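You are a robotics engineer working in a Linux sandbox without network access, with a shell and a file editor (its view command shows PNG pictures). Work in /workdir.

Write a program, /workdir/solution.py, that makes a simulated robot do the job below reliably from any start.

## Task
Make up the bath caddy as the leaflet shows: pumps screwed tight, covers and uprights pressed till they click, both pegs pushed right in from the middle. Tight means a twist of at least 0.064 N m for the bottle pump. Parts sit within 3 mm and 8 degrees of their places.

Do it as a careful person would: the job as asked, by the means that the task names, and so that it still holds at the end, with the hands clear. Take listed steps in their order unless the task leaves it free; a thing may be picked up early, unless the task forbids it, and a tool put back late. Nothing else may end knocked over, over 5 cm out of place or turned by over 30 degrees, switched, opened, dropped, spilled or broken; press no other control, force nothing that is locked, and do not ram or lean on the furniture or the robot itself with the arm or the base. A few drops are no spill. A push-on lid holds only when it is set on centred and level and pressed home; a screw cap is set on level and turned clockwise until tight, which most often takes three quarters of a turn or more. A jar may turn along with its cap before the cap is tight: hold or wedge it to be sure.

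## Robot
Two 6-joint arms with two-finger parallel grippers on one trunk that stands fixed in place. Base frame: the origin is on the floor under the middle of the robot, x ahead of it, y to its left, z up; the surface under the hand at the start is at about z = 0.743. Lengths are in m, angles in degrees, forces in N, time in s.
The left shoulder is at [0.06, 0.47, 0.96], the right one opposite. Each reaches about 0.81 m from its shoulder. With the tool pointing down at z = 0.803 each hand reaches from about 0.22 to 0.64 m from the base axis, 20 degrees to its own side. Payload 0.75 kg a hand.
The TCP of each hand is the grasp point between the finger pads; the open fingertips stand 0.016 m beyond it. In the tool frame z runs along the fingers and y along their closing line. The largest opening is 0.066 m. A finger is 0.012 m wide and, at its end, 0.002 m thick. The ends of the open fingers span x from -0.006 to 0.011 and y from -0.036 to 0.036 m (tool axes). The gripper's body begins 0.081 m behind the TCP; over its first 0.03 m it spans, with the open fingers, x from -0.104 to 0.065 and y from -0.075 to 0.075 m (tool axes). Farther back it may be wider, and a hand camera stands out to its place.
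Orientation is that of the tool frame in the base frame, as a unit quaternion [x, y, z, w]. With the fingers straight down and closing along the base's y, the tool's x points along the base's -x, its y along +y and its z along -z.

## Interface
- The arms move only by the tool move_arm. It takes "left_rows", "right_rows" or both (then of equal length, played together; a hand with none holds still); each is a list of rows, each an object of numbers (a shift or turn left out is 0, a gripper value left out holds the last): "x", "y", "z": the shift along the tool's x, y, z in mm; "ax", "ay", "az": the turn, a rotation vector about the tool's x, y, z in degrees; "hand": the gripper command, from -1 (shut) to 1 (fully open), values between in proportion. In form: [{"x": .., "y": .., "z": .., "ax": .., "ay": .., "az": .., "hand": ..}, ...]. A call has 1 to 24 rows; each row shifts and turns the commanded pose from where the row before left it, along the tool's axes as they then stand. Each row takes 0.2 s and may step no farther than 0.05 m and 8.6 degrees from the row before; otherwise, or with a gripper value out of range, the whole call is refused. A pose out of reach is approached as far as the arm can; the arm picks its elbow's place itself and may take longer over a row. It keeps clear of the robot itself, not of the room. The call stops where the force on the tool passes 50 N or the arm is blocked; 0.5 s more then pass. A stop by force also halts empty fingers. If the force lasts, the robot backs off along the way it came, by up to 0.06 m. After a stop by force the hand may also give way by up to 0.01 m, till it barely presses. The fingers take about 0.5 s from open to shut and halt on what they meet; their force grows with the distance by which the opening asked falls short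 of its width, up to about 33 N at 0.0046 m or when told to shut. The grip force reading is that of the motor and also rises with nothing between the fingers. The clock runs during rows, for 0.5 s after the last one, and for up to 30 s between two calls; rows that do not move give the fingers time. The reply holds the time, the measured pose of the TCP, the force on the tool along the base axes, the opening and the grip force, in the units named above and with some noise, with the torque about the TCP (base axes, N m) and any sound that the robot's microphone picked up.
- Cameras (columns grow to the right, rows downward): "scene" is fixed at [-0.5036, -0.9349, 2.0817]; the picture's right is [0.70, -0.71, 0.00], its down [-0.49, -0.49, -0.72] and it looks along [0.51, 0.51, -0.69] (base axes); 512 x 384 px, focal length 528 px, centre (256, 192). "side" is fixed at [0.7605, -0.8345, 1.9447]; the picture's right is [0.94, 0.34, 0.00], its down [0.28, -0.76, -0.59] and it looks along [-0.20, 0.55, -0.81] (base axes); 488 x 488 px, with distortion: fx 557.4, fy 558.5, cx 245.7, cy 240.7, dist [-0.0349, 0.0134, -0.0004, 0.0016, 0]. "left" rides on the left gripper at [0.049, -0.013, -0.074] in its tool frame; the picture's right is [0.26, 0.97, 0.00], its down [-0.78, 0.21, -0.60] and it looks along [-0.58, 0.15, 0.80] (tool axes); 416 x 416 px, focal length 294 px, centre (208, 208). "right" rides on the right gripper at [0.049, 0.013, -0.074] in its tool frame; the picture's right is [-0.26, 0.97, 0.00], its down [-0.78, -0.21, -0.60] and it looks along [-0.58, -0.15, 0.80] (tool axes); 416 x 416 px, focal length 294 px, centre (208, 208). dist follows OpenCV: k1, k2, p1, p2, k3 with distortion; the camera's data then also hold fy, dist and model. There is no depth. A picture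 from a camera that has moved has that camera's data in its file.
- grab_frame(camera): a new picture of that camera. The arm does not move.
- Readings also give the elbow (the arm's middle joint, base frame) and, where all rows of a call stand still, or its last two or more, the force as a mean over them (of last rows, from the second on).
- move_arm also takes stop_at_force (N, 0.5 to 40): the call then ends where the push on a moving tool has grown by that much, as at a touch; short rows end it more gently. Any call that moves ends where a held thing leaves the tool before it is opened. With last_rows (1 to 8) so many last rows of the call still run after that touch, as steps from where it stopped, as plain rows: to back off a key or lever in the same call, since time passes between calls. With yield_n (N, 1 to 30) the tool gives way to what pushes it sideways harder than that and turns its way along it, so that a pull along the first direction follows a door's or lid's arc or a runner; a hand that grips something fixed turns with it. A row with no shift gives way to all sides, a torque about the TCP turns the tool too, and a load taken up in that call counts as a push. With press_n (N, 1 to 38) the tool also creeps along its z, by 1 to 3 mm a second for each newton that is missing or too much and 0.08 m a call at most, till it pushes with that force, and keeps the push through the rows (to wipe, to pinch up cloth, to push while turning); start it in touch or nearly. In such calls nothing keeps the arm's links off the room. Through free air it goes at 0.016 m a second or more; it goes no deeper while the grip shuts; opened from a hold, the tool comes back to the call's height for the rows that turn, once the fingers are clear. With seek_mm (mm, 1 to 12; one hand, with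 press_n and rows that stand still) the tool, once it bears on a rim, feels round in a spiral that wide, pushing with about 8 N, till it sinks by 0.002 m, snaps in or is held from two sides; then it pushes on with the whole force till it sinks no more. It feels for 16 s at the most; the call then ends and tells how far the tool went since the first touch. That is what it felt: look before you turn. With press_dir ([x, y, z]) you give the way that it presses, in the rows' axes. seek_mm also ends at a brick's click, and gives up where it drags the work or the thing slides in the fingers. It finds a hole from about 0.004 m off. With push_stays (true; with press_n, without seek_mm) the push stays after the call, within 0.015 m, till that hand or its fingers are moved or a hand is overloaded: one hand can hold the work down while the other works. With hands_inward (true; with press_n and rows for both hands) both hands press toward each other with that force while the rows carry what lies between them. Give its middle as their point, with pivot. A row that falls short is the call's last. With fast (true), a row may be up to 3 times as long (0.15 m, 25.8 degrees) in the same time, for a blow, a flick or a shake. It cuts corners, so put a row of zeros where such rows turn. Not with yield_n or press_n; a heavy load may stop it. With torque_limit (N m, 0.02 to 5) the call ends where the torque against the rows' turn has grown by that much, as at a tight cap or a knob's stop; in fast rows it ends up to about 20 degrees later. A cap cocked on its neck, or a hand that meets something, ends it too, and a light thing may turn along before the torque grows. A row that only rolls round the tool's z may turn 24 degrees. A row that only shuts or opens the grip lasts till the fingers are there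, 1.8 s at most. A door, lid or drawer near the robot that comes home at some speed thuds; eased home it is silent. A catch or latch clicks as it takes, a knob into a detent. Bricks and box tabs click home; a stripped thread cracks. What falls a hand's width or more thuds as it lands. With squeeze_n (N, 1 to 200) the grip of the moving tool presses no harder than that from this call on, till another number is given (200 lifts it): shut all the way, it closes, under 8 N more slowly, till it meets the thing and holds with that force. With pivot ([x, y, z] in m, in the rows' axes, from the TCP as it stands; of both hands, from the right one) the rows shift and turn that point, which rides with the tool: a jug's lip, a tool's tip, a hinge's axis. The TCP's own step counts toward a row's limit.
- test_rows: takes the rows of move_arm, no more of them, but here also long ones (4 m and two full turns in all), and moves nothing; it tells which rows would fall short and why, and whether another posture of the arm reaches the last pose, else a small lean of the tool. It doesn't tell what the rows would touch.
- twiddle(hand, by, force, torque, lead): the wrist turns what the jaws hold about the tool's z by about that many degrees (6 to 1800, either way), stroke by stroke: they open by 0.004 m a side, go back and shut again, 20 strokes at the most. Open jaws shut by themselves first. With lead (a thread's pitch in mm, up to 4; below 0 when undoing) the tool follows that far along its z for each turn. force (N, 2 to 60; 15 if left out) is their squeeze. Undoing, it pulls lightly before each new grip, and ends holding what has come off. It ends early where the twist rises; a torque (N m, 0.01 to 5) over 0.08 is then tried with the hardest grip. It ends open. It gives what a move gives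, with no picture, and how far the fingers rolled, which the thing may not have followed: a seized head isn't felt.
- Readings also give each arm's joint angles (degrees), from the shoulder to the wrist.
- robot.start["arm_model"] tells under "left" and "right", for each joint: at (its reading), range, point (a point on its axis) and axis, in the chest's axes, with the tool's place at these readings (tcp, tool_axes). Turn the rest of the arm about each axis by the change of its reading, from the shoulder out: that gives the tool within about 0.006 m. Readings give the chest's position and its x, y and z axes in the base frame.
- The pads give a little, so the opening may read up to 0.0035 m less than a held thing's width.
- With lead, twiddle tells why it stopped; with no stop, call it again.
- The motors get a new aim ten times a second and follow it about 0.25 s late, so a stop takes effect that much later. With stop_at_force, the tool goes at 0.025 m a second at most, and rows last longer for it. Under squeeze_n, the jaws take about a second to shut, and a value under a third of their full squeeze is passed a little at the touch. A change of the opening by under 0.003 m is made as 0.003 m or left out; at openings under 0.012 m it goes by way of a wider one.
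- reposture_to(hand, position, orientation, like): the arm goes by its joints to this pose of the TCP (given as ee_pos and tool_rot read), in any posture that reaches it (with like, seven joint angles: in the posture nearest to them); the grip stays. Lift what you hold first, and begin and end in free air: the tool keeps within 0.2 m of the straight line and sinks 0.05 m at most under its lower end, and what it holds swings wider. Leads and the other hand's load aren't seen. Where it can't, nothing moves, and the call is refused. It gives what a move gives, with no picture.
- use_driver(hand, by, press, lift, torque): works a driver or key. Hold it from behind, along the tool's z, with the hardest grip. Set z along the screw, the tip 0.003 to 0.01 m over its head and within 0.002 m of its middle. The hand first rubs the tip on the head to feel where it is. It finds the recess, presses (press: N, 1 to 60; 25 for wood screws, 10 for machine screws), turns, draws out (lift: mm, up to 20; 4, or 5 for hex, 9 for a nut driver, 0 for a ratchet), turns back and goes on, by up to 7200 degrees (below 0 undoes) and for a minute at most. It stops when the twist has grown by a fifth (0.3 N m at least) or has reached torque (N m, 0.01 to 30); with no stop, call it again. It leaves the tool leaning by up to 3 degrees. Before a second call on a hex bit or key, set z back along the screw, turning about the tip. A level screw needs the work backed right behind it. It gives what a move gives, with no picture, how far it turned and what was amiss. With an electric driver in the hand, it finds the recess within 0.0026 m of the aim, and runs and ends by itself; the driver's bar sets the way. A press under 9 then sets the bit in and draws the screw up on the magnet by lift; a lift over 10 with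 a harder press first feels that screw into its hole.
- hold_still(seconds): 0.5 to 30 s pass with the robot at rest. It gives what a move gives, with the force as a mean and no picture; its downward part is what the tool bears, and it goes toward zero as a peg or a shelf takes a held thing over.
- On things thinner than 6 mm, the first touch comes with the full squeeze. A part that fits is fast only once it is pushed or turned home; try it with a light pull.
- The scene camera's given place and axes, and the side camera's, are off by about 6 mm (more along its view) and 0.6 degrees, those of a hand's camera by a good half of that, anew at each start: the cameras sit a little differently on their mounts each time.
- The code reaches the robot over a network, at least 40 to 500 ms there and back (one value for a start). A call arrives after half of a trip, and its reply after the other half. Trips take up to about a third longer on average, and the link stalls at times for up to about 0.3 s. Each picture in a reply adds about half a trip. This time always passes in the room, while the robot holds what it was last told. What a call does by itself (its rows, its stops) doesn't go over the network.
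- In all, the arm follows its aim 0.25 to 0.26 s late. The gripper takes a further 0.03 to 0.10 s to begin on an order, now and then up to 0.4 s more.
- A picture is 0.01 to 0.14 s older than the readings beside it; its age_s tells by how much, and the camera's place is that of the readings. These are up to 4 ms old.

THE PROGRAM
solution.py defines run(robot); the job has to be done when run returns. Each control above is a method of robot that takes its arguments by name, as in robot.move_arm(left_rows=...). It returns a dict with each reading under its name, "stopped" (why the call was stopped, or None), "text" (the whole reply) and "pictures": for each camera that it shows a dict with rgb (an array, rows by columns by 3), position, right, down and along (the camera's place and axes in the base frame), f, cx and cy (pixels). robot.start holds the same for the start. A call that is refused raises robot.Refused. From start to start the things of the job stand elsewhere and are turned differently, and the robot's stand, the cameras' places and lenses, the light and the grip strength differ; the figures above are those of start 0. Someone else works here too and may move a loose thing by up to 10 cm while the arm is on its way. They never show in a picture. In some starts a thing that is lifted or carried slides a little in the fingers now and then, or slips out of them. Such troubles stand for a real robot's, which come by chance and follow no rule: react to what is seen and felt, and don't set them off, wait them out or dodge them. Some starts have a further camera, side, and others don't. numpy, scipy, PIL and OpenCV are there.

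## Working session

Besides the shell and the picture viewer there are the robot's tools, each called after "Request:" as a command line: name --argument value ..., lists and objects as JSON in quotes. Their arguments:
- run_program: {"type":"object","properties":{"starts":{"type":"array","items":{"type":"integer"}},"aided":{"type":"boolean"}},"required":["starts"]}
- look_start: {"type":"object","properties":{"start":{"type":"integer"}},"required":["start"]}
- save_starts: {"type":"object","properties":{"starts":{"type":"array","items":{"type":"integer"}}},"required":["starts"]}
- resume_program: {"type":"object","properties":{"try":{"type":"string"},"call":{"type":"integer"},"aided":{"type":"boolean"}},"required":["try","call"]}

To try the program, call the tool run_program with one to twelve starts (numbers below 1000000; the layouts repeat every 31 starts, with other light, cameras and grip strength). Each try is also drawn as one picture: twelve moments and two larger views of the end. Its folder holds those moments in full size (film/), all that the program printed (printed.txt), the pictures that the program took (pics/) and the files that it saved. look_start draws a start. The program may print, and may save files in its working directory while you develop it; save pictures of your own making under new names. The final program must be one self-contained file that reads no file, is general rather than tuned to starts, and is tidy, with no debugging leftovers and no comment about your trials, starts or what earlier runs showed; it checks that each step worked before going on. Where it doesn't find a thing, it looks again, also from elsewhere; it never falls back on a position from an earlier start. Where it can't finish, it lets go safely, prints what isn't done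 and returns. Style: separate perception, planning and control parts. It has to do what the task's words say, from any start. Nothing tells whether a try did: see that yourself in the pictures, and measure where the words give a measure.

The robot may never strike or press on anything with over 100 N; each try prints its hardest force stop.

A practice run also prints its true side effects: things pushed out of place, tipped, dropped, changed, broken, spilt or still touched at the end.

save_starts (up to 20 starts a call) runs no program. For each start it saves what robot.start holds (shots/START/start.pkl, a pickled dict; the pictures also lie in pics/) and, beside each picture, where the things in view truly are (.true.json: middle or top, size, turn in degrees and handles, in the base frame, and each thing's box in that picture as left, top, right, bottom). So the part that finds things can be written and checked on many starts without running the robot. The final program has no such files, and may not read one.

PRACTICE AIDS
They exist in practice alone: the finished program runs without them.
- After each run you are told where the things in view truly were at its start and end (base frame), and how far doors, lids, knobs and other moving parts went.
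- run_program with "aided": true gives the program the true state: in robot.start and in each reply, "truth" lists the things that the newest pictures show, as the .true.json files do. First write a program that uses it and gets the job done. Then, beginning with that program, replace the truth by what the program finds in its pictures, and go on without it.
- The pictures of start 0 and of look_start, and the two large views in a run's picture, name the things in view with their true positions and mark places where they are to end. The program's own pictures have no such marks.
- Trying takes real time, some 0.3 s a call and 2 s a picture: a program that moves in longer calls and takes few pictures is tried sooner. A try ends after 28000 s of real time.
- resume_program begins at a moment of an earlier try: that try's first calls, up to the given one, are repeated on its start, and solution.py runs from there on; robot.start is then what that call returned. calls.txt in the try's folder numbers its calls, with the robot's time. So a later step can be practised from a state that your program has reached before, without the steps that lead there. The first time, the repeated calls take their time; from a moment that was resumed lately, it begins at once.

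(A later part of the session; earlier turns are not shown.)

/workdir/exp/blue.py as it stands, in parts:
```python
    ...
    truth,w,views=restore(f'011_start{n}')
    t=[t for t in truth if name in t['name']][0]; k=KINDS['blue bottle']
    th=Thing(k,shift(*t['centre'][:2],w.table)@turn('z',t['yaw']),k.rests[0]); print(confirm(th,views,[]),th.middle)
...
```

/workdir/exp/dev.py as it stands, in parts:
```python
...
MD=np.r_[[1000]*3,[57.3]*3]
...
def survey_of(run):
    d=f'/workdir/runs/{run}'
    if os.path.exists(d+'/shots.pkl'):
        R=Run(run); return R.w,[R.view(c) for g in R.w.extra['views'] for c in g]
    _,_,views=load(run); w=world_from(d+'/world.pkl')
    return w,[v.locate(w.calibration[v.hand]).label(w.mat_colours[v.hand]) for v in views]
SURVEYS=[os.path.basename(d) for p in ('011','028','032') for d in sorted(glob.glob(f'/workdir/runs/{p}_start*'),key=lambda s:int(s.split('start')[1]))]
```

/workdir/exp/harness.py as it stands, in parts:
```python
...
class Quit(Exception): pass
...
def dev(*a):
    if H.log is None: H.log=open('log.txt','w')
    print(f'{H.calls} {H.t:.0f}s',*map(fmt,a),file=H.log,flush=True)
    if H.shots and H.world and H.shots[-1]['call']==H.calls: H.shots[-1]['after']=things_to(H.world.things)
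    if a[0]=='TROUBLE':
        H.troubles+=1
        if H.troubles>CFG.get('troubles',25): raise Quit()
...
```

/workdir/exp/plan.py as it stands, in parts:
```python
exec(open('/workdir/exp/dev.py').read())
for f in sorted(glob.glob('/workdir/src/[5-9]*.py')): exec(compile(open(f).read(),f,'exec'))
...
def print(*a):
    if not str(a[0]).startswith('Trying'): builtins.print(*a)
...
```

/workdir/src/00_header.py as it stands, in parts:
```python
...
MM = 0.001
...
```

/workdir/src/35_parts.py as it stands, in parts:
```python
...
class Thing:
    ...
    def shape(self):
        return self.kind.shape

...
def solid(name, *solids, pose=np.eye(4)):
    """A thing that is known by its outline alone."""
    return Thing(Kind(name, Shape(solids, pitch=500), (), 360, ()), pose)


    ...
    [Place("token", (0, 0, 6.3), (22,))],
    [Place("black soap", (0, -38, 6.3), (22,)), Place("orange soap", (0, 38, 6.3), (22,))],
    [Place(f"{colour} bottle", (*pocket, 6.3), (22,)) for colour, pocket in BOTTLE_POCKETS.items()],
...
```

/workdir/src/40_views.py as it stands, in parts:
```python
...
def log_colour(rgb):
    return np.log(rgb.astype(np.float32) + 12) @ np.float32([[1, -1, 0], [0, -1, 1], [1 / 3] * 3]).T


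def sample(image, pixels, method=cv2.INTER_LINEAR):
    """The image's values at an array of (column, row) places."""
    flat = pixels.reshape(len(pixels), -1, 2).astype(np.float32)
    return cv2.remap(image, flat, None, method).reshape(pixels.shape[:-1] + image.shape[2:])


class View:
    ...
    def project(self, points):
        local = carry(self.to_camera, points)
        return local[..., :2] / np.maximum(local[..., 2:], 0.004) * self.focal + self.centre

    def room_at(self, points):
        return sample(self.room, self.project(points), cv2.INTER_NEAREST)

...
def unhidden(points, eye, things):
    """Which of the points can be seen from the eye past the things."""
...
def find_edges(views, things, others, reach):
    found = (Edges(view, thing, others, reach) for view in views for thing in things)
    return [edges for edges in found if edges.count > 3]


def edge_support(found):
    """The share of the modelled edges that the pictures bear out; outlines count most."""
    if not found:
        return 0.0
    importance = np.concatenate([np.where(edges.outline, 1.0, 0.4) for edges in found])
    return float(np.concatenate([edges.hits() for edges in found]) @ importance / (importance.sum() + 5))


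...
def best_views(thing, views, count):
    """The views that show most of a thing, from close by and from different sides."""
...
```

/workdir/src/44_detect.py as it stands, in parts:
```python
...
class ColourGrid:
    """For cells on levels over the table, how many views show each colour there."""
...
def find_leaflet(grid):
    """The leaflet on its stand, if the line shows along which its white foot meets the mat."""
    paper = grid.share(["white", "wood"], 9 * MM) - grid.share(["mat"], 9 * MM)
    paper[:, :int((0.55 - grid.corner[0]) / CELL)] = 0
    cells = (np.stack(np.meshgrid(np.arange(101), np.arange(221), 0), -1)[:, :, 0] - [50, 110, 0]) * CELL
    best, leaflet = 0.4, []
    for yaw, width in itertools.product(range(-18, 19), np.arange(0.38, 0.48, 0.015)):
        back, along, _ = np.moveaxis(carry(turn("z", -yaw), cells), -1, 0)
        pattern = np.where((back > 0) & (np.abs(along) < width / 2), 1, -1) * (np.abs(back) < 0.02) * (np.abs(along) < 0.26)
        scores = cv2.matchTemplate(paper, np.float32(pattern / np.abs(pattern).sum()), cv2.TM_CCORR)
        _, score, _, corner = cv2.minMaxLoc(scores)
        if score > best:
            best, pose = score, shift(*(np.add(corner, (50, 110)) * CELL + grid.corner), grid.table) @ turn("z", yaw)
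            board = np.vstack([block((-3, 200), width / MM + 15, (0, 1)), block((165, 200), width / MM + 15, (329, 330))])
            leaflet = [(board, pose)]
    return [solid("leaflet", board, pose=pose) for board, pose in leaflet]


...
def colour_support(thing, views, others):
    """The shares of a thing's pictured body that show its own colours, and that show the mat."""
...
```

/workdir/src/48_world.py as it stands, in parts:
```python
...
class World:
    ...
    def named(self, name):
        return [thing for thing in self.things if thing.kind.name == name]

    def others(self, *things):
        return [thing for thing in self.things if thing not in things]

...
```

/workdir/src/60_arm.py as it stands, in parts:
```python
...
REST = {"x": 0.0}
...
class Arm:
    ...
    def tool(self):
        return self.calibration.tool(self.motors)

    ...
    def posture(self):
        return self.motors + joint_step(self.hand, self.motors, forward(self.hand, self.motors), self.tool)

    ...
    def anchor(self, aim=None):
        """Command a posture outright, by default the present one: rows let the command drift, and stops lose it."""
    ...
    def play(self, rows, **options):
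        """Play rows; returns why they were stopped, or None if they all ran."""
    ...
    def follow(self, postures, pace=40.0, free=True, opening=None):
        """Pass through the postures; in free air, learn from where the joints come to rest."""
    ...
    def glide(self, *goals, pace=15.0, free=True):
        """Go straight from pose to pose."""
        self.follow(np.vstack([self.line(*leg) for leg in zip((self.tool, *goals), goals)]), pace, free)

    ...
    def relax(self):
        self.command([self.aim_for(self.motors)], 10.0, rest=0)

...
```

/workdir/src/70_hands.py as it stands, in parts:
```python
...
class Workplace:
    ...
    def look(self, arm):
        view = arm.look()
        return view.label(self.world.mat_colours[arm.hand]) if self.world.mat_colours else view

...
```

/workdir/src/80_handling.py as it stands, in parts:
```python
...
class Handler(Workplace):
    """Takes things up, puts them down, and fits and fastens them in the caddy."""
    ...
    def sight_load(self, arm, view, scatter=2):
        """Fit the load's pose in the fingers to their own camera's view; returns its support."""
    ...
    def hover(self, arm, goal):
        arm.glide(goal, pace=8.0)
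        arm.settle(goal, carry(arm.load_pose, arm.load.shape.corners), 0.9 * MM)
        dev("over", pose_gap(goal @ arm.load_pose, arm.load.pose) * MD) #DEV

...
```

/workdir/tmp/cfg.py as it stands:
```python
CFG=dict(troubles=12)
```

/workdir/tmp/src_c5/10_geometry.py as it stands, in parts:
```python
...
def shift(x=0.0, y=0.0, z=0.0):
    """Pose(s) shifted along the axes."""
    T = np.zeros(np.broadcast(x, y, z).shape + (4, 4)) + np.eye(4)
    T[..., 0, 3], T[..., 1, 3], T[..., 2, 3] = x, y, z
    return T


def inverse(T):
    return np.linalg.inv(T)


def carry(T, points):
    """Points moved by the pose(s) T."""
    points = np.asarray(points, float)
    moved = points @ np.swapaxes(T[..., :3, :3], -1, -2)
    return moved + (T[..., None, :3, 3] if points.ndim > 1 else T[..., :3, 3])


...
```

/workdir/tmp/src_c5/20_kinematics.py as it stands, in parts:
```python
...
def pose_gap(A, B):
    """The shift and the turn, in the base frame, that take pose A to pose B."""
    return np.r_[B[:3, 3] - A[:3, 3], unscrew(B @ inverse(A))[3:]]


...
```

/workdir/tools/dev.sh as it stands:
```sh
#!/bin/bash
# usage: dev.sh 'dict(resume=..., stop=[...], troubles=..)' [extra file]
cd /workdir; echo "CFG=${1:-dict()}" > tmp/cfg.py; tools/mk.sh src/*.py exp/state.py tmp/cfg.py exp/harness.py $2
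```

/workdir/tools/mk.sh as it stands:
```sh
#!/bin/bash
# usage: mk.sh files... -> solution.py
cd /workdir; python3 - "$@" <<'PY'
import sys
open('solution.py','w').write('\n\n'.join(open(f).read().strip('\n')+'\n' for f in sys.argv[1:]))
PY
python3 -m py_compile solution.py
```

View /workdir/tmp/m.png

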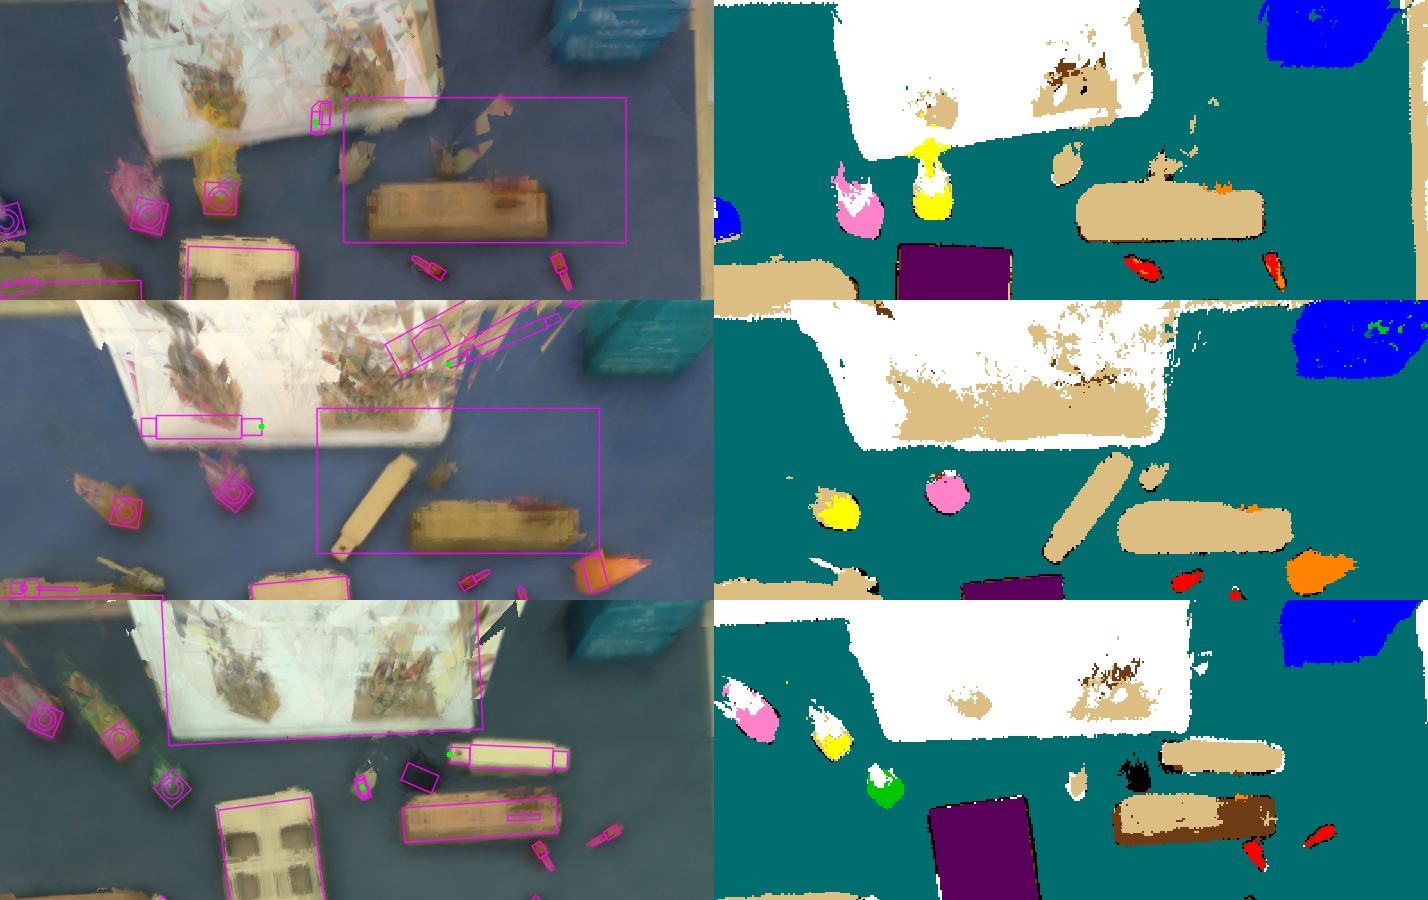

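```bash
cd /workdir && export OMP_NUM_THREADS=1 && tools/ed <<'E'
f='src/44_detect.py'
rep(f,'''        pattern = np.where((back > 0) & (np.abs(along) < width / 2), 1, -1) * (np.abs(back) < 0.02) * (np.abs(along) < 0.26)
''','''        weights = np.where(back > 0.02, 0.4, back > -0.02) * (back < 0.11) * (np.abs(along) < 0.26)
        pattern = np.where((back > 0) & (np.abs(along) < width / 2), weights, -weights)
''','''    return [solid("leaflet", board''','''    find_leaflet.best = best #DEV
    return [solid("leaflet", board''')
E
cat > tmp/b.py <<'E'
exec(open('/workdir/exp/dev.py').read())
for r in SURVEYS[int(sys.argv[1])::2]:
    w,views=survey_of(r); g=ColourGrid(views,w.table,[w.base]); old=w.named('leaflet')[0]; new=find_leaflet(g)[0]
    s=r[-7:]+' leaf %.2f d%s'%(find_leaflet.best,(pose_gap(old.pose,new.pose)*MD)[[0,1,5]].round())
    for n in('black soap','blue bottle'):
        t=w.named(n)[0]; o=w.others(t); vs=best_views(t,views,7); own,mat=colour_support(t,vs,o)
        core=carry(t.pose,t.shape.core)
        tint=np.vstack([(log_colour(sample(v.image,v.project(core)))-w.mat_colours[v.hand])[(v.room_at(core)>1)&unhidden(core,v.eye,o)] for v in vs])
        s+=' | e%.2f own%.2f mat%.2f'%(edge_support(find_edges(vs,[t],o,2)),own,mat)+(' %s'%np.median(tint,0) if 'soap' in n else '')
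    print(s,w.mat_colours['right'])
E
python tmp/b.py 0 > tmp/o0 & python tmp/b.py 1 > tmp/o1; wait; cat tmp/o0 tmp/o1
```

```text
_start0 leaf 0.67 d[ 0. -3. -0.] | e0.81 own0.96 mat0.01 [ 0.19 -0.01 -0.48] | e0.72 own0.62 mat0.04 [-0.27  0.06  4.55]
_start2 leaf 0.66 d[0. 3. 0.] | e0.81 own0.99 mat0.01 [ 0.16 -0.04 -0.56] | e0.69 own0.63 mat0.11 [-0.09  0.    4.57]
_start4 leaf 0.71 d[ 0.  0. -0.] | e0.76 own0.65 mat0.31 [ 0.09 -0.02 -0.52] | e0.76 own0.59 mat0.16 [-0.18 -0.01  4.57]
_start6 leaf 0.68 d[ 0. -5.  0.] | e0.52 own0.96 mat0.00 [ 0.17 -0.09 -0.38] | e0.65 own0.68 mat0.08 [-0.28  0.06  4.36]
_start8 leaf 0.61 d[0. 0. 0.] | e0.74 own0.98 mat0.02 [ 0.14 -0.03 -0.58] | e0.64 own0.50 mat0.10 [-0.21  0.08  4.71]
start10 leaf 0.68 d[ 0. -5. -0.] | e0.77 own0.96 mat0.01 [ 0.12 -0.1  -0.43] | e0.62 own0.67 mat0.08 [-0.14  0.14  4.52]
start12 leaf 0.63 d[0. 0. 0.] | e0.81 own0.99 mat0.00 [ 0.18 -0.06 -0.78] | e0.74 own0.68 mat0.04 [-0.16  0.09  4.64]
start14 leaf 0.68 d[ 0.  0. -0.] | e0.73 own0.97 mat0.00 [ 0.1  -0.21 -0.59] | e0.67 own0.60 mat0.10 [-0.14  0.28  4.72]
start16 leaf 0.61 d[  0. -57.   0.] | e0.72 own0.97 mat0.02 [ 0.15 -0.02 -0.49] | e0.68 own0.61 mat0.07 [-0.18  0.04  4.37]
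start18 leaf 0.60 d[145. 268.   9.] | e0.76 own0.93 mat0.05 [ 0.09 -0.12 -0.63] | e0.63 own0.65 mat0.07 [-0.09  0.16  4.53]
start20 leaf 0.69 d[-2.  0.  0.] | e0.78 own0.99 mat0.00 [ 0.16  0.   -0.44] | e0.65 own0.63 mat0.03 [-0.25  0.02  4.41]
start22 leaf 0.59 d[145. 230.   1.] | e0.72 own0.99 mat0.00 [ 0.13 -0.21 -0.58] | e0.60 own0.53 mat0.11 [-0.19  0.23  4.64]
_start1 leaf 0.73 d[ 0. -2. -0.] | e0.78 own0.98 mat0.00 [ 0.1  -0.15 -0.5 ] | e0.69 own0.64 mat0.07 [-0.19  0.25  4.67]
_start3 leaf 0.76 d[ 0.  3. -1.] | e0.74 own0.98 mat0.00 [ 0.13 -0.13 -0.47] | e0.75 own0.65 mat0.05 [-0.19  0.13  4.46]
_start5 leaf 0.66 d[ 0.  0. -1.] | e0.70 own0.96 mat0.02 [ 0.09 -0.12 -0.53] | e0.66 own0.57 mat0.08 [-0.11  0.17  4.66]
_start7 leaf 0.66 d[-2.  0.  0.] | e0.66 own0.97 mat0.00 [ 0.14 -0.04 -0.38] | e0.68 own0.71 mat0.04 [-0.22  0.07  4.53]
_start9 leaf 0.63 d[ 0.  0. -1.] | e0.80 own0.97 mat0.01 [ 0.14 -0.05 -0.71] | e0.76 own0.66 mat0.06 [-0.09  0.05  4.76]
start11 leaf 0.65 d[ 2.  5. -0.] | e0.59 own0.92 mat0.01 [ 0.15 -0.03 -0.35] | e0.70 own0.70 mat0.03 [-0.17  0.06  4.39]
start13 leaf 0.70 d[ 0. -2. -0.] | e0.72 own0.96 mat0.03 [ 0.13 -0.14 -0.69] | e0.60 own0.59 mat0.11 [-0.1   0.18  4.73]
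start15 leaf 0.65 d[-2.  0.  1.] | e0.87 own0.99 mat0.01 [ 0.11 -0.12 -0.58] | e0.71 own0.66 mat0.09 [-0.04  0.07  4.54]
start17 leaf 0.69 d[-2. -3.  1.] | e0.82 own0.94 mat0.04 [ 0.1  -0.11 -0.44] | e0.57 own0.57 mat0.09 [-0.13  0.19  4.5 ]
start19 leaf 0.62 d[  3. -28.   2.] | e0.71 own0.78 mat0.20 [ 0.11  0.   -0.77] | e0.68 own0.65 mat0.05 [-0.17  0.04  4.61]
start21 leaf 0.63 d[0. 2. 0.] | e0.55 own0.77 mat0.17 [ 0.1  -0.04 -0.46] | e0.71 own0.64 mat0.07 [-0.24  0.02  4.48]
```

```bash
cd /workdir && grep -n "=====" runs/032_start17/log.txt | cut -c1-60 | sed -n 6,14p; tools/lg 032_start17 225 400 "=====|MOVE|gate|watch|load|caddy|shut" | head -75
```

```text
82:270 532s ===== back right pink bottle cpu 60 real 472
107:329 659s ===== front left green bottle cpu 67 real 590
120:346 689s ===== front right yellow bottle cpu 68 real 615
159:454 925s ===== back left pump cpu 84 real 850
200:532 1076s ===== back right pump cpu 89 real 1010
236:600 1209s ===== front left pump cpu 92 real 1147
297:736 1490s ===== front right pump cpu 105 real 1475
341:883 1773s ===== back left cover cpu 122 real 1719
359:907 1820s ===== back right cover cpu 124 real 1759
228 shut [-0.5 -0.5 -0.5 -0.3 0.2 0.1] op 51.8 51.9
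230 load 0.92 [0 -0.1 0.4 -0 -0.2 0.1] op 51.8
233 load 0.89 [-0.1 0 0 0 0.1 0] op 51.8
233 caddy 0.77 99 [-0.2 0.3 0.3 0.2 0.3 -0.1]
239 gate 22.9 [-0.7 0.8 14.5 0.1 0.2 -0.1]
245 caddy 0.77 148 [0.1 -0.3 -0.1 0 -0.1 -0]
251 caddy 0.76 404 [0 0.2 -0 -0 -0.1 -0]
251 ===== back left blue bottle cpu 59 real 444
251 MOVE blue bottle left 2 final cost 0.13 0.28 at [648.5 370.4 777.6] tilt 15.0 q [-8 50 64 -7 52 -156]
258 shut [-0.3 -1.2 0 -0.1 0.4 0.3] op 43.0 43.8
260 load 0.81 [0.6 0.1 0.3 -0.2 0.3 -0.7] op 43.0
262 load 0.78 [-1.8 -0.1 4.5 0.1 -0.8 0.7] op 43.0
262 caddy 0.69 76 [0.1 0.1 -0.1 -0.1 0.1 0.1]
264 gate 22.9 [-0.9 0.3 12.2 -0.1 0.2 -0.2]
270 caddy 0.77 112 [0.3 -0.3 0.6 0.1 -0 -0]
270 ===== back right pink bottle cpu 60 real 472
270 MOVE pink bottle left 5 final cost 1.66 2.61 at [684.4 265.2 777.6] tilt 30.0 q [-11 65 37 -27 61 62]
276 shut [1.6 -0.6 -2 0 -0.3 0] op 43.0 43.8
279 load 0.88 [-0.7 -0.2 0.6 0.2 -0 -0.3] op 43.0
281 load 0.87 [0.1 0 -0.1 -0 0 0] op 43.0
288 caddy 0.80 230 [-0.4 0.5 -0.5 -0.2 -0.1 -0]
288 watch 0.82 [0.3 1 -0.6 0.8 0.4 1.3] foot [-1 1 0.4 -0.1 0.5 -1.5]
290 gate 22.9 [1.1 -0.2 19.2 -0.2 0 -0.2]
300 caddy 0.84 268 [-0.1 -0.2 -0.2 -0 0.1 0]
300 watch 0.83 [-0.4 -0.4 0 0.5 -0.1 0.8] foot [0.5 -0.4 0.2 -0 -0.1 -1]
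303 gate 22.9 [0.2 -0.1 19.6 -0.4 0.3 0.3]
313 caddy 0.83 256 [0.4 0 0.1 -0.1 -0.1 -0.1]
313 watch 0.89 [-0.1 0.1 0.2 -1 0.3 -2] foot [-0.1 -0.1 -0.1 -0.2 0.3 2.2]
316 gate 22.9 [0.5 -0.4 13.5 0 0 0.2]
329 caddy 0.78 280 [-0.3 -0.5 0.2 0.3 0 -0.1]
329 ===== front left green bottle cpu 67 real 590
329 MOVE green bottle left 0 final cost 0.08 0.14 at [444.7 505.9 777.6] tilt 0.00 q [6 25 111 -0 44 -40]
334 shut [-0.9 0.4 -2.3 -0 0 0.1] op 42.8 43.8
336 load 0.80 [-0.7 -0.1 0.3 0.1 -0.2 -0.1] op 42.8
338 load 0.82 [-0.2 -0.2 0.2 0.3 0.1 0.1] op 42.8
338 caddy 0.68 83 [0.3 -0.8 0.5 -0.2 0 0.1]
340 gate 22.9 [0.9 0.8 13.4 0.1 0.1 -0]
346 caddy 0.73 83 [-0.1 0.3 0.5 0.2 0 0]
346 ===== front right yellow bottle cpu 68 real 615
346 MOVE yellow bottle left 2 final cost 0.16 0.30 at [384.5 342.8 777.6] tilt 15.0 q [-16 26 110 -11 56 -31]
352 shut [-0.2 -1.8 -0.6 -0.1 -0.1 0.1] op 43.0 43.8
355 load 0.76 [-0.3 0.1 -0 -0.3 0.1 -0.2] op 43.0
357 load 0.79 [0.2 0 -0.3 0.1 -0.1 0] op 43.0
366 caddy 0.75 270 [-0.1 1.1 -1.4 -0.1 0.1 0]
366 watch 0.85 [0.3 -0.6 -0.6 -0.1 -0.3 1.4] foot [-0.1 0.9 0.7 0.2 0.3 -1.3]
368 gate 22.9 [0.3 -0 19.5 -0 -0.2 -0.2]
378 caddy 0.82 292 [-0.2 0.2 0 -0 -0.1 0]
378 watch 0.81 [0.6 0.3 -0.1 0.1 -0.1 -0.4] foot [0.4 -0.4 0.2 -0 0.1 0.4]
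382 gate 22.9 [-0.4 -0.5 19.5 -0.3 -0 -0]
391 caddy 0.76 292 [0.2 -0.6 0 -0.1 0 -0.1]
391 watch 0.84 [-0.5 -0.4 0.2 -0 -0.1 0.4] foot [-0.5 0.4 -0.3 0 0.1 -0.4]
396 gate 22.9 [-0.8 0.1 19.5 -0 0.1 -0.2]
```

```bash
cd /workdir && tools/lg 032_start17 400 454 "gate|watch|over|bottom|inspect"; tools/lg 032_start17 454 700 "MOVE|gate|watch|load|host|shut|over" | cut -c1-110 | head -90
```

```text
407 watch 0.84 [0.2 0.1 -0.4 0.3 -0.2 -1] foot [-0 -0.1 0.4 0.1 0.2 1]
409 over [-0.2 0.2 0.5 0.1 -0 -0.3]
410 gate 22.9 [0.1 -0.4 20.3 -0.1 -0 0]
419 watch 0.87 [0 -0.1 -0.1 -0.6 -0.4 1.5] foot [-0.3 -0.1 0.1 -0.2 0.4 -1.6]
420 over [0.6 -0.1 0.7 0 -0.1 -0.4]
421 gate 22.9 [0.6 -0.5 20.1 -0.2 0 -0]
431 watch 0.80 [0.2 0.2 0.1 0.2 0.1 0.3] foot [0.4 0.1 -0.1 0.2 -0.1 -0.3]
432 over [-0.6 0.4 -1.2 0.2 0 -0.1]
433 gate 22.9 [-0 -1 21.1 -0.3 0 -0.1]
444 watch 0.83 [-0.6 0.2 -0.1 0.1 -0.1 -1.5] foot [-0.7 -0.5 -0 -0.3 0.1 1.4]
447 over [0.5 -0.3 -0.1 0 0.1 0.1]
448 gate 22.9 [-0.7 0.4 14.4 0.1 0.2 -0.1]
449 bottom [0.6 -1.4 0.4 -0.2 -0 -0.1]
454 inspect 0.80 [1 0.3] [0.2 0.1 0.9]
454 MOVE pump left 10 final cost 0.94 2.67 at [548 487.8 745.6] tilt 15.7 q [3 35 105 -6 26 10]
458 shut [2.3 -1.3 0.3 0.1 -0.5 -0.3] op 26.1 27.1
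460 load 0.89 [-3.3 0.1 0.1 0 -0.2 0] op 26.1
462 load 0.89 [-1.2 0.1 0.8 -0.1 -2.3 -0.3] op 26.1
462 host [-0 -0.1 -0]
466 over [0.5 -0.5 0.3 -0.2 -0.1 0.1]
467 gate 69.8 [-0.6 0 59.1 0.1 0.4 0]
469 over [-0.7 0.4 -0.7 0.2 0 -0.1]
470 gate 8.34 [1.7 -2.6 6.5 -0.9 -0 0.1]
481 host [1 -0.1 -0]
481 watch 0.82 [0.9 1.2 -2.7 0.1 -0.5 0.2] foot [-3 -0.8 1.5 0.3 0.5 0]
482 over [-0.2 0.2 -0.8 0.2 0.1 0.3]
483 gate 8.34 [-0.6 -0.1 0.4 -0.1 0 -0.1]
489 host [0.4 0.4 0]
491 host [0 0.1 -0]
532 host [0.3 0.2 -0]
532 MOVE pump left 4 final cost 2.25 2.64 at [570.8 246.8 789.5] tilt 29.1 q [-29 36 91 28 30 130]
539 shut [0.6 -0.5 0.1 0.1 -0.3 -0.2] op 26.1 27.1
541 load 0.90 [0 -0 0.8 -0.1 1 -0.1] op 25.9
543 load 0.87 [-0.1 -0 -0.2 0.1 -0.5 0] op 25.9
543 host [-0.5 0 0]
544 over [-0.1 0.3 -1 -0.1 0.1 -0]
545 gate 69.8 [0.7 -0.2 61.1 -0.1 -0.1 0.1]
548 over [-0.3 0.3 -0.1 0.1 0.1 0.2]
549 gate 8.34 [0.3 0.1 -0.4 -0 -0.1 0.1]
555 host [0.7 1 -0]
561 host [-0 0 -0]
600 host [0.4 0.2 -0]
600 MOVE pump left 10 final cost 2.58 4.53 at [611.7 268.5 746.1] tilt 16.3 q [-13 65 41 -17 75 98]
609 shut [1.8 -0.4 1.4 0 -0.4 0] op 26.3 27.1
612 load 0.90 [-0.2 0.1 -0 -0 0.8 -0.1] op 26.3
615 load 0.90 [-0 0 0.1 0 -0 0] op 26.3
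615 host [0 -0.1 -0]
618 over [0.3 0.5 -1.1 0.2 0.1 0.2]
619 gate 69.8 [0.3 0.5 60.4 0.1 0 0.2]
622 over [-0.5 0.6 -0.5 0.1 0.1 0]
623 gate 8.34 [2 -3.3 6.7 -1.1 -0.6 -0.1]
633 host [-0 0.2 0]
633 watch 0.84 [1.4 -0 -1.5 0.2 -0.3 -0.5] foot [-1 -1.2 1.8 -0.5 0.1 0.3]
636 over [-0.7 -0.5 -0.4 -0.1 0 -0]
637 gate 8.34 [4 -3.9 8.6 -1.6 -1 -0.2]
647 host [-0.1 0.2 0]
647 watch 0.87 [-0.3 -0.1 0 -0.1 -0.7 0.7] foot [-1.3 0.3 -0.3 0.2 1 -0.2]
648 over [-0.4 0.3 0.1 0.1 -0.1 -0.4]
649 gate 8.34 [1.3 -4.9 7.9 -1.3 -0.9 -0.3]
658 host [0.5 -0.1 -0]
658 watch 0.85 [-0.1 0.3 -0.8 0.1 0.4 -0.5] foot [0.2 -0.9 0.1 -0.2 -0.6 0.2]
660 over [-0.3 -0.7 1 -0.1 0 0.1]
661 gate 8.34 [1.9 -4.9 7.8 -1.5 -0.7 -0.3]
671 host [0.2 -0.2 -0]
671 watch 0.89 [0.4 0.5 -0.1 -0.1 -1.7 0.5] foot [-1.8 -0.9 0.4 -0.4 1.7 -0.2]
673 over [-0.5 -0.4 0 0.1 0.1 -0.1]
674 gate 8.34 [1.9 -3.9 8.4 -1.3 -0.8 -0.3]
684 host [-0.8 0.2 -0]
684 watch 0.76 [-0.2 -0.8 0.6 -0.3 -2 -0.7] foot [-1.6 -1.1 -0.3 -1.7 1.4 -0.1]
686 over [-0.6 -0 0.4 -0.1 0 -0.2]
687 gate 8.34 [-0.1 -0.2 0.6 -0.3 -0.2 -0]
693 host [0.2 -0.1 -0]
696 host [-0.1 0.2 0]
```

```bash
cd /workdir && export OMP_NUM_THREADS=1 && cat exp/ov.py; python exp/ov.py 032_start17 357:a 386:all 389:all 391:a 404:all 417:all
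```

```text
# ov.py RUN call[:a][:all|raw] ... [RUN2 ...] -> overlays
import sys
exec(open('/workdir/exp/dev.py').read())
ims=[]; Z=float(os.environ.get('Z',1.2))
for a in sys.argv[1:]:
    if 'start' in a: R=Run(a); continue
    p=a.split(':'); c=max(k for k in R.S if k<=int(p[0])); v=R.at(c,'after' if 'a' in p else 'before'); w=R.w
    th=w.things if 'all' in p else [] if 'raw' in p else w.caddy+([R.load] if R.load else [])
    im=overlay(v,th,Z); cv2.putText(im,str(c),(5,20),0,.6,(255,255,0),2); ims.append(im)
sheet(ims,min(3,len(ims)) if len(ims)%4 else 4)
```

View /workdir/tmp/m.png

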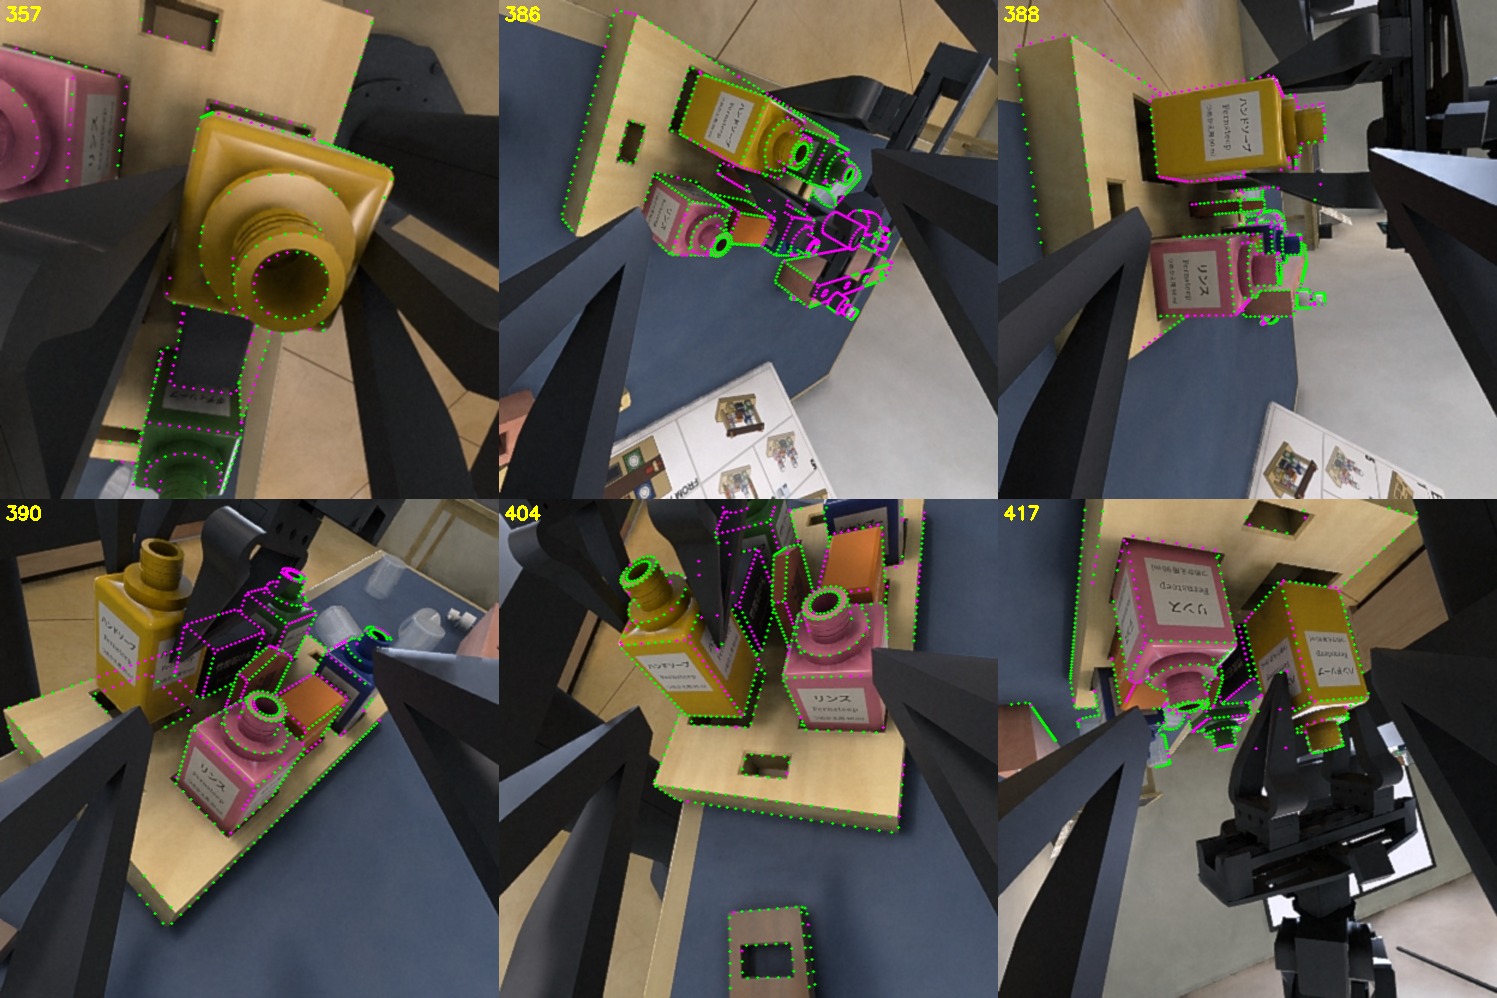

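```bash
cd /workdir && cat > exp/x2.py <<'E'
_lt=Handler.lower_through
def lt(s,arm,goal,gates):
    for g in gates[:-1]:
        s.hover(arm,shift(z=g+5*MM)@goal); arm.glide(shift(z=g-9*MM)@goal,pace=6.,free=False)
    gate=gates[-1]; dest=goal@arm.load_pose
    for depth,R in CFG['trials']:
      for a in (20,110,200,290):
        s.sight_load(arm,s.look(arm))
        g=shift(2.5*MM*np.cos(np.radians(a)),2.5*MM*np.sin(np.radians(a)))@dest@inverse(arm.load_pose)
        s.hover(arm,shift(z=gate+5*MM)@g); arm.glide(shift(z=gate-7*MM)@g,pace=6.,free=False)
        h=arm.tool[2,3]-g[2,3]; tr=[]
        if h>gate-5*MM:
            if R:
              for r in (0.5*R,R):
                an=np.radians(np.arange(0,361,30)); arm.follow(posture(arm.hand,shift(r*MM*np.cos(an),r*MM*np.sin(an),h-depth*MM)@g),4.,False)
                tr+=list(pose_gap(g,arm.tool)[:3]/MM)
            else:
                arm.relax(); arm.play([REST]*8,press_n=depth,seek_mm=5,press_dir=(-arm.tool[2,:3]).tolist()); tr+=list(pose_gap(g,arm.tool)[:3]/MM); arm.anchor()
            arm.glide(shift(z=gate-8*MM)@g,pace=6.,free=False)
        dev('TRIAL',depth,R,a,'h',(h-gate)/MM,tr,'end',(arm.tool[2,3]-g[2,3]-gate)/MM)
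        arm.glide(shift(z=gate+8*MM)@g,pace=8.)
    raise Quit()
Handler.lower_through=lt
E
tools/dev.sh 'dict(resume="/workdir/runs/032_start17/cp346.pkl", troubles=0, trials=[(1,5),(2.5,5),(1.5,8),(5,0)])' exp/x2.py
```

```text
(no output)
```

Request:
resume_program --try "032_start17" --call 346

```text
start 17: the program ran to its end; ended at 1016 s after 151 calls; force stops 0; side effects: caddy yellow is still touched; picture: runs/033_start17/film.png
truly, at the start (base frame, m): caddy base middle [0.538, 0.026, 0.747], turned -90.0 degrees; blue refill bottle middle [0.649, 0.373, 0.778], turned 66.0 degrees; pink refill bottle middle [0.685, 0.267, 0.778], turned -153.0 degrees; green refill bottle middle [0.445, 0.507, 0.778], turned -134.0 degrees; yellow refill bottle middle [0.385, 0.344, 0.778], turned -156.0 degrees; orange wrapped soap middle [0.669, 0.105, 0.764], turned -133.0 degrees; black wrapped soap middle [0.467, -0.156, 0.764], turned -97.0 degrees; wooden bath token middle [0.632, -0.341, 0.772], turned -92.0 degrees; caddy handle middle [0.364, -0.164, 0.739], turned -94.0 degrees; locking peg middle [0.49, -0.407, 0.741], turned 103.0 degrees; locking peg middle [0.517, -0.248, 0.741], turned 11.0 degrees; bottle pump middle [0.548, 0.489, 0.746], turned -95.0 degrees; clear pump cover middle [0.397, 0.205, 0.752], turned -43.0 degrees; bottle pump middle [0.588, 0.348, 0.746], turned -5.0 degrees; clear pump cover middle [0.473, 0.275, 0.759], turned -75.0 degrees; bottle pump middle [0.612, 0.27, 0.746], turned 160.0 degrees
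truly, at the end (base frame, m): caddy base middle [0.389, 0.009, 0.747], turned -100.0 degrees; blue refill bottle middle [0.438, 0.067, 0.784], turned -9.0 degrees; pink refill bottle middle [0.417, -0.062, 0.784], turned 170.0 degrees; green refill bottle middle [0.361, 0.08, 0.784], turned -100.0 degrees; yellow refill bottle middle [0.34, -0.051, 0.817], turned -100.0 degrees; orange wrapped soap middle [0.427, 0.003, 0.77], turned -100.0 degrees; black wrapped soap middle [0.35, 0.016, 0.77], turned -99.0 degrees; wooden bath token middle [0.389, 0.009, 0.775], turned -99.0 degrees; caddy handle middle [0.388, -0.312, 0.739], turned -82.0 degrees; locking peg middle [0.49, -0.407, 0.741], turned 103.0 degrees; locking peg middle [0.517, -0.248, 0.741], turned 11.0 degrees; bottle pump middle [0.548, 0.489, 0.746], turned -95.0 degrees; clear pump cover middle [0.397, 0.205, 0.752], turned -43.0 degrees; bottle pump middle [0.588, 0.348, 0.746], turned -5.0 degrees; clear pump cover middle [0.473, 0.275, 0.759], turned -75.0 degrees; bottle pump middle [0.612, 0.27, 0.746], turned 160.0 degrees
done 6 of 20; troubles 0 cpu 8
```

```bash
cd /workdir && grep -E "TRIAL|load|>>|TROU" runs/033_start17/log.txt | cut -d' ' -f3- | cut -c1-200; tools/dev.sh 'dict(resume="/workdir/runs/032_start17/cp600.pkl", troubles=0, trials=[(1,5),(2.5,5),(1.5,8),(5,0)])' exp/x2.py
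```

```text
load 0.81 [-0.8 0 -1.1 -0.3 -0.1 -0] op 43.0
load 0.81 [-0 -0 -0 0.2 -0 -0.1] op 43.0
load 0.82 [0.7 0.2 0 0.7 0.2 -3] op 43.0
TRIAL 1 5 20 h -1.80 [-0.1 -1.5 20.8 -0.6 -2.7 20.3] end -2.81
load 0.79 [0.7 -0.2 -0.1 -0.2 -0.6 0.2] op 43.0
TRIAL 1 5 110 h -2.67 [1.1 -2.1 20.6 3 -2.4 20.7] end -3.16
load 0.83 [-0 0 0.1 -0 0.1 0] op 43.0
TRIAL 1 5 200 h -5.34 [] end -5.34
load 0.82 [0.1 0 -0.2 -0.1 -0.1 0.1] op 43.0
TRIAL 1 5 290 h -2.53 [-0 -0 20 1.1 -2.5 21.8] end -5.83
load 0.85 [-0.2 -0.1 -0.8 -0 -2.9 -0.2] op 43.0
TRIAL 2.50 5 20 h -1.88 [-1 -1.9 19.3 -0.7 -2.2 18.1] end -8.40
load 0.88 [-0 0 -0 0.1 -0 0] op 43.0
TRIAL 2.50 5 110 h -4.90 [1.8 -1.2 16.8 1.1 -1.2 15.2] end -7.90
load 0.85 [0.2 -0 -0.2 0 0.3 0] op 43.0
TRIAL 2.50 5 200 h -1.48 [2.3 1.3 17.4 2.9 0.1 17.5] end -7.20
load 0.87 [-0.2 0 0.1 0 -0.4 -0.1] op 43.0
TRIAL 2.50 5 290 h -0.59 [0.8 0.1 21.6 -0 -1.4 19] end -8.23
load 0.62 [1.6 0.2 -1.3 0.4 1.9 0.1] op 43.0
TRIAL 1.50 8 20 h 0.93 [-1.4 -3.4 23.3 -1.2 -4.6 21.8] end -1.29
load 0.63 [0.1 -0.1 0.1 -0.1 -1.4 -0.1] op 43.0
TRIAL 1.50 8 110 h -0.06 [2.3 -1.4 23.1 2 -3.2 22] end -0.56
load 0.87 [-1.8 -0.2 1 0.6 -9.5 0.7] op 43.0
TRIAL 1.50 8 200 h -7.30 [] end -7.30
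load 0.93 [0.1 0.2 -0.2 -0.7 -0 -0.8] op 43.0
TRIAL 1.50 8 290 h -1.48 [0.6 0.4 17.3 0.7 -5.2 22.7] end -2.43
load 0.86 [-1.7 0 -1.2 0.1 -5.4 0] op 43.0
TRIAL 5 0 20 h -6.44 [] end -6.44
load 0.90 [-0.1 -0 0 -0.1 0 0.1] op 43.0
TRIAL 5 0 110 h -5.45 [] end -5.45
load 0.90 [-0 -0 -0 -0 0.2 0] op 43.0
   >> the left tool went since the first touch: [0.0, 0.0005, -0.0199] | stopped in row 8 (left hand): it sank and bears again, or is held from two sides
TRIAL 5 0 200 h -1.94 [1.7 0.2 1] end -7.88
load 0.81 [0.2 -0.2 -0.4 -0.2 -2.1 -0.1] op 43.0
   >> the left tool went since the first touch: [-0.0027, 0.0014, -0.0213] | stopped in row 8 (left hand): it sank and bears again, or is held from two sides
TRIAL 5 0 290 h -1.16 [-0.9 0.2 0.8] end -8.29
```

Request:
resume_program --try "032_start17" --call 600

```text
start 17: the program ran to its end; ended at 1440 s after 132 calls; force stops 0; side effects: caddy pump3 is still touched; picture: runs/034_start17/film.png
truly, at the start (base frame, m): caddy base middle [0.538, 0.026, 0.747], turned -90.0 degrees; blue refill bottle middle [0.649, 0.373, 0.778], turned 66.0 degrees; pink refill bottle middle [0.685, 0.267, 0.778], turned -153.0 degrees; green refill bottle middle [0.445, 0.507, 0.778], turned -134.0 degrees; yellow refill bottle middle [0.385, 0.344, 0.778], turned -156.0 degrees; orange wrapped soap middle [0.669, 0.105, 0.764], turned -133.0 degrees; black wrapped soap middle [0.467, -0.156, 0.764], turned -97.0 degrees; wooden bath token middle [0.632, -0.341, 0.772], turned -92.0 degrees; caddy handle middle [0.364, -0.164, 0.739], turned -94.0 degrees; locking peg middle [0.49, -0.407, 0.741], turned 103.0 degrees; locking peg middle [0.517, -0.248, 0.741], turned 11.0 degrees; bottle pump middle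 [0.548, 0.489, 0.746], turned -95.0 degrees; clear pump cover middle [0.397, 0.205, 0.752], turned -43.0 degrees; bottle pump middle [0.588, 0.348, 0.746], turned -5.0 degrees; clear pump cover middle [0.473, 0.275, 0.759], turned -75.0 degrees; bottle pump middle [0.612, 0.27, 0.746], turned 160.0 degrees
truly, at the end (base frame, m): caddy base middle [0.388, 0.009, 0.747], turned -100.0 degrees; blue refill bottle middle [0.438, 0.067, 0.784], turned -7.0 degrees; pink refill bottle middle [0.417, -0.061, 0.784], turned 170.0 degrees; green refill bottle middle [0.361, 0.079, 0.802], turned -100.0 degrees; yellow refill bottle middle [0.338, -0.048, 0.784], turned -99.0 degrees; orange wrapped soap middle [0.426, 0.003, 0.77], turned -100.0 degrees; black wrapped soap middle [0.349, 0.016, 0.77], turned -99.0 degrees; wooden bath token middle [0.388, 0.009, 0.775], turned -99.0 degrees; caddy handle middle [0.388, -0.312, 0.739], turned -82.0 degrees; locking peg middle [0.49, -0.407, 0.741], turned 103.0 degrees; locking peg middle [0.517, -0.248, 0.741], turned 11.0 degrees; bottle pump middle [0.438, 0.067, 0.806], turned 124.0 degrees; clear pump cover middle [0.397, 0.205, 0.752], turned -43.0 degrees; bottle pump middle [0.588, 0.349, 0.746], turned -7.0 degrees; clear pump cover middle [0.473, 0.275, 0.759], turned -75.0 degrees; bottle pump middle [0.361, 0.079, 0.829], turned 99.0 degrees
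done 9 of 20; troubles 0 cpu 7
```

```bash
cd /workdir && grep -E "TRIAL|load|>>|TROU" runs/034_start17/log.txt | cut -d' ' -f3- | cut -c1-200
```

```text
load 0.91 [-1.1 0.2 -0 -0.1 0.6 -0.2] op 26.3
load 0.89 [-0.1 -0 0.1 0 -0.2 0] op 26.3
load 0.83 [0.1 0 -0.1 -0 0.8 -0.1] op 26.3
TRIAL 1 5 20 h -2.10 [3.2 -0.3 6.5 4.1 -1.6 9.1] end -1.99
load 0.75 [0.1 -0.1 -0.1 0 0.6 0.1] op 26.3
TRIAL 1 5 110 h -1.73 [3.1 -0.3 7.4 5.4 -0.8 7.2] end -2.30
load 0.78 [-0 -0 0.1 0 0.2 0] op 26.3
TRIAL 1 5 200 h -2.08 [1.7 -1.2 8.3 5.6 -1 6.3] end -2.28
load 0.74 [0 0 0 0 0.3 0] op 26.3
TRIAL 1 5 290 h -1.76 [1.7 -0.3 4.7 5 -0.7 5.2] end -8.34
load 0.74 [0 0 -0.2 -0 -0.1 -0.1] op 26.3
TRIAL 2.50 5 20 h -7.38 [] end -7.38
load 0.82 [-0.1 0 0.1 0 0.8 0.1] op 26.3
TRIAL 2.50 5 110 h -6.79 [] end -6.79
load 0.84 [-0.1 -0 0.3 -0 2.4 -0.1] op 26.3
TRIAL 2.50 5 200 h -7.26 [] end -7.26
load 0.79 [-0 -0 -0.1 -0 1.4 -0] op 26.3
TRIAL 2.50 5 290 h -8.73 [] end -8.73
load 0.75 [-0 0 0 0 0.1 0] op 26.3
TRIAL 1.50 8 20 h -7.05 [] end -7.05
load 0.84 [-0.1 0 0.1 0 0.3 0] op 26.3
TRIAL 1.50 8 110 h -6.69 [] end -6.69
load 0.82 [-0.1 -0.1 0.1 -0.1 2.3 -0.1] op 26.3
TRIAL 1.50 8 200 h -7.20 [] end -7.20
load 0.85 [-0.1 0.1 0.1 0.1 1.6 0.3] op 26.3
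TRIAL 1.50 8 290 h -7.99 [] end -7.99
load 0.85 [-0 0 0 -0 0.1 -0] op 26.3
TRIAL 5 0 20 h -7.02 [] end -7.02
load 0.85 [0 -0 -0 -0.1 0.4 -0.1] op 26.1
TRIAL 5 0 110 h -6.49 [] end -6.49
load 0.84 [-0.1 0 0.2 -0 1.6 -0] op 26.1
TRIAL 5 0 200 h -7.13 [] end -7.13
load 0.82 [-0.1 0.1 -0 0.1 1 0.2] op 26.3
TRIAL 5 0 290 h -7.51 [] end -7.51
```

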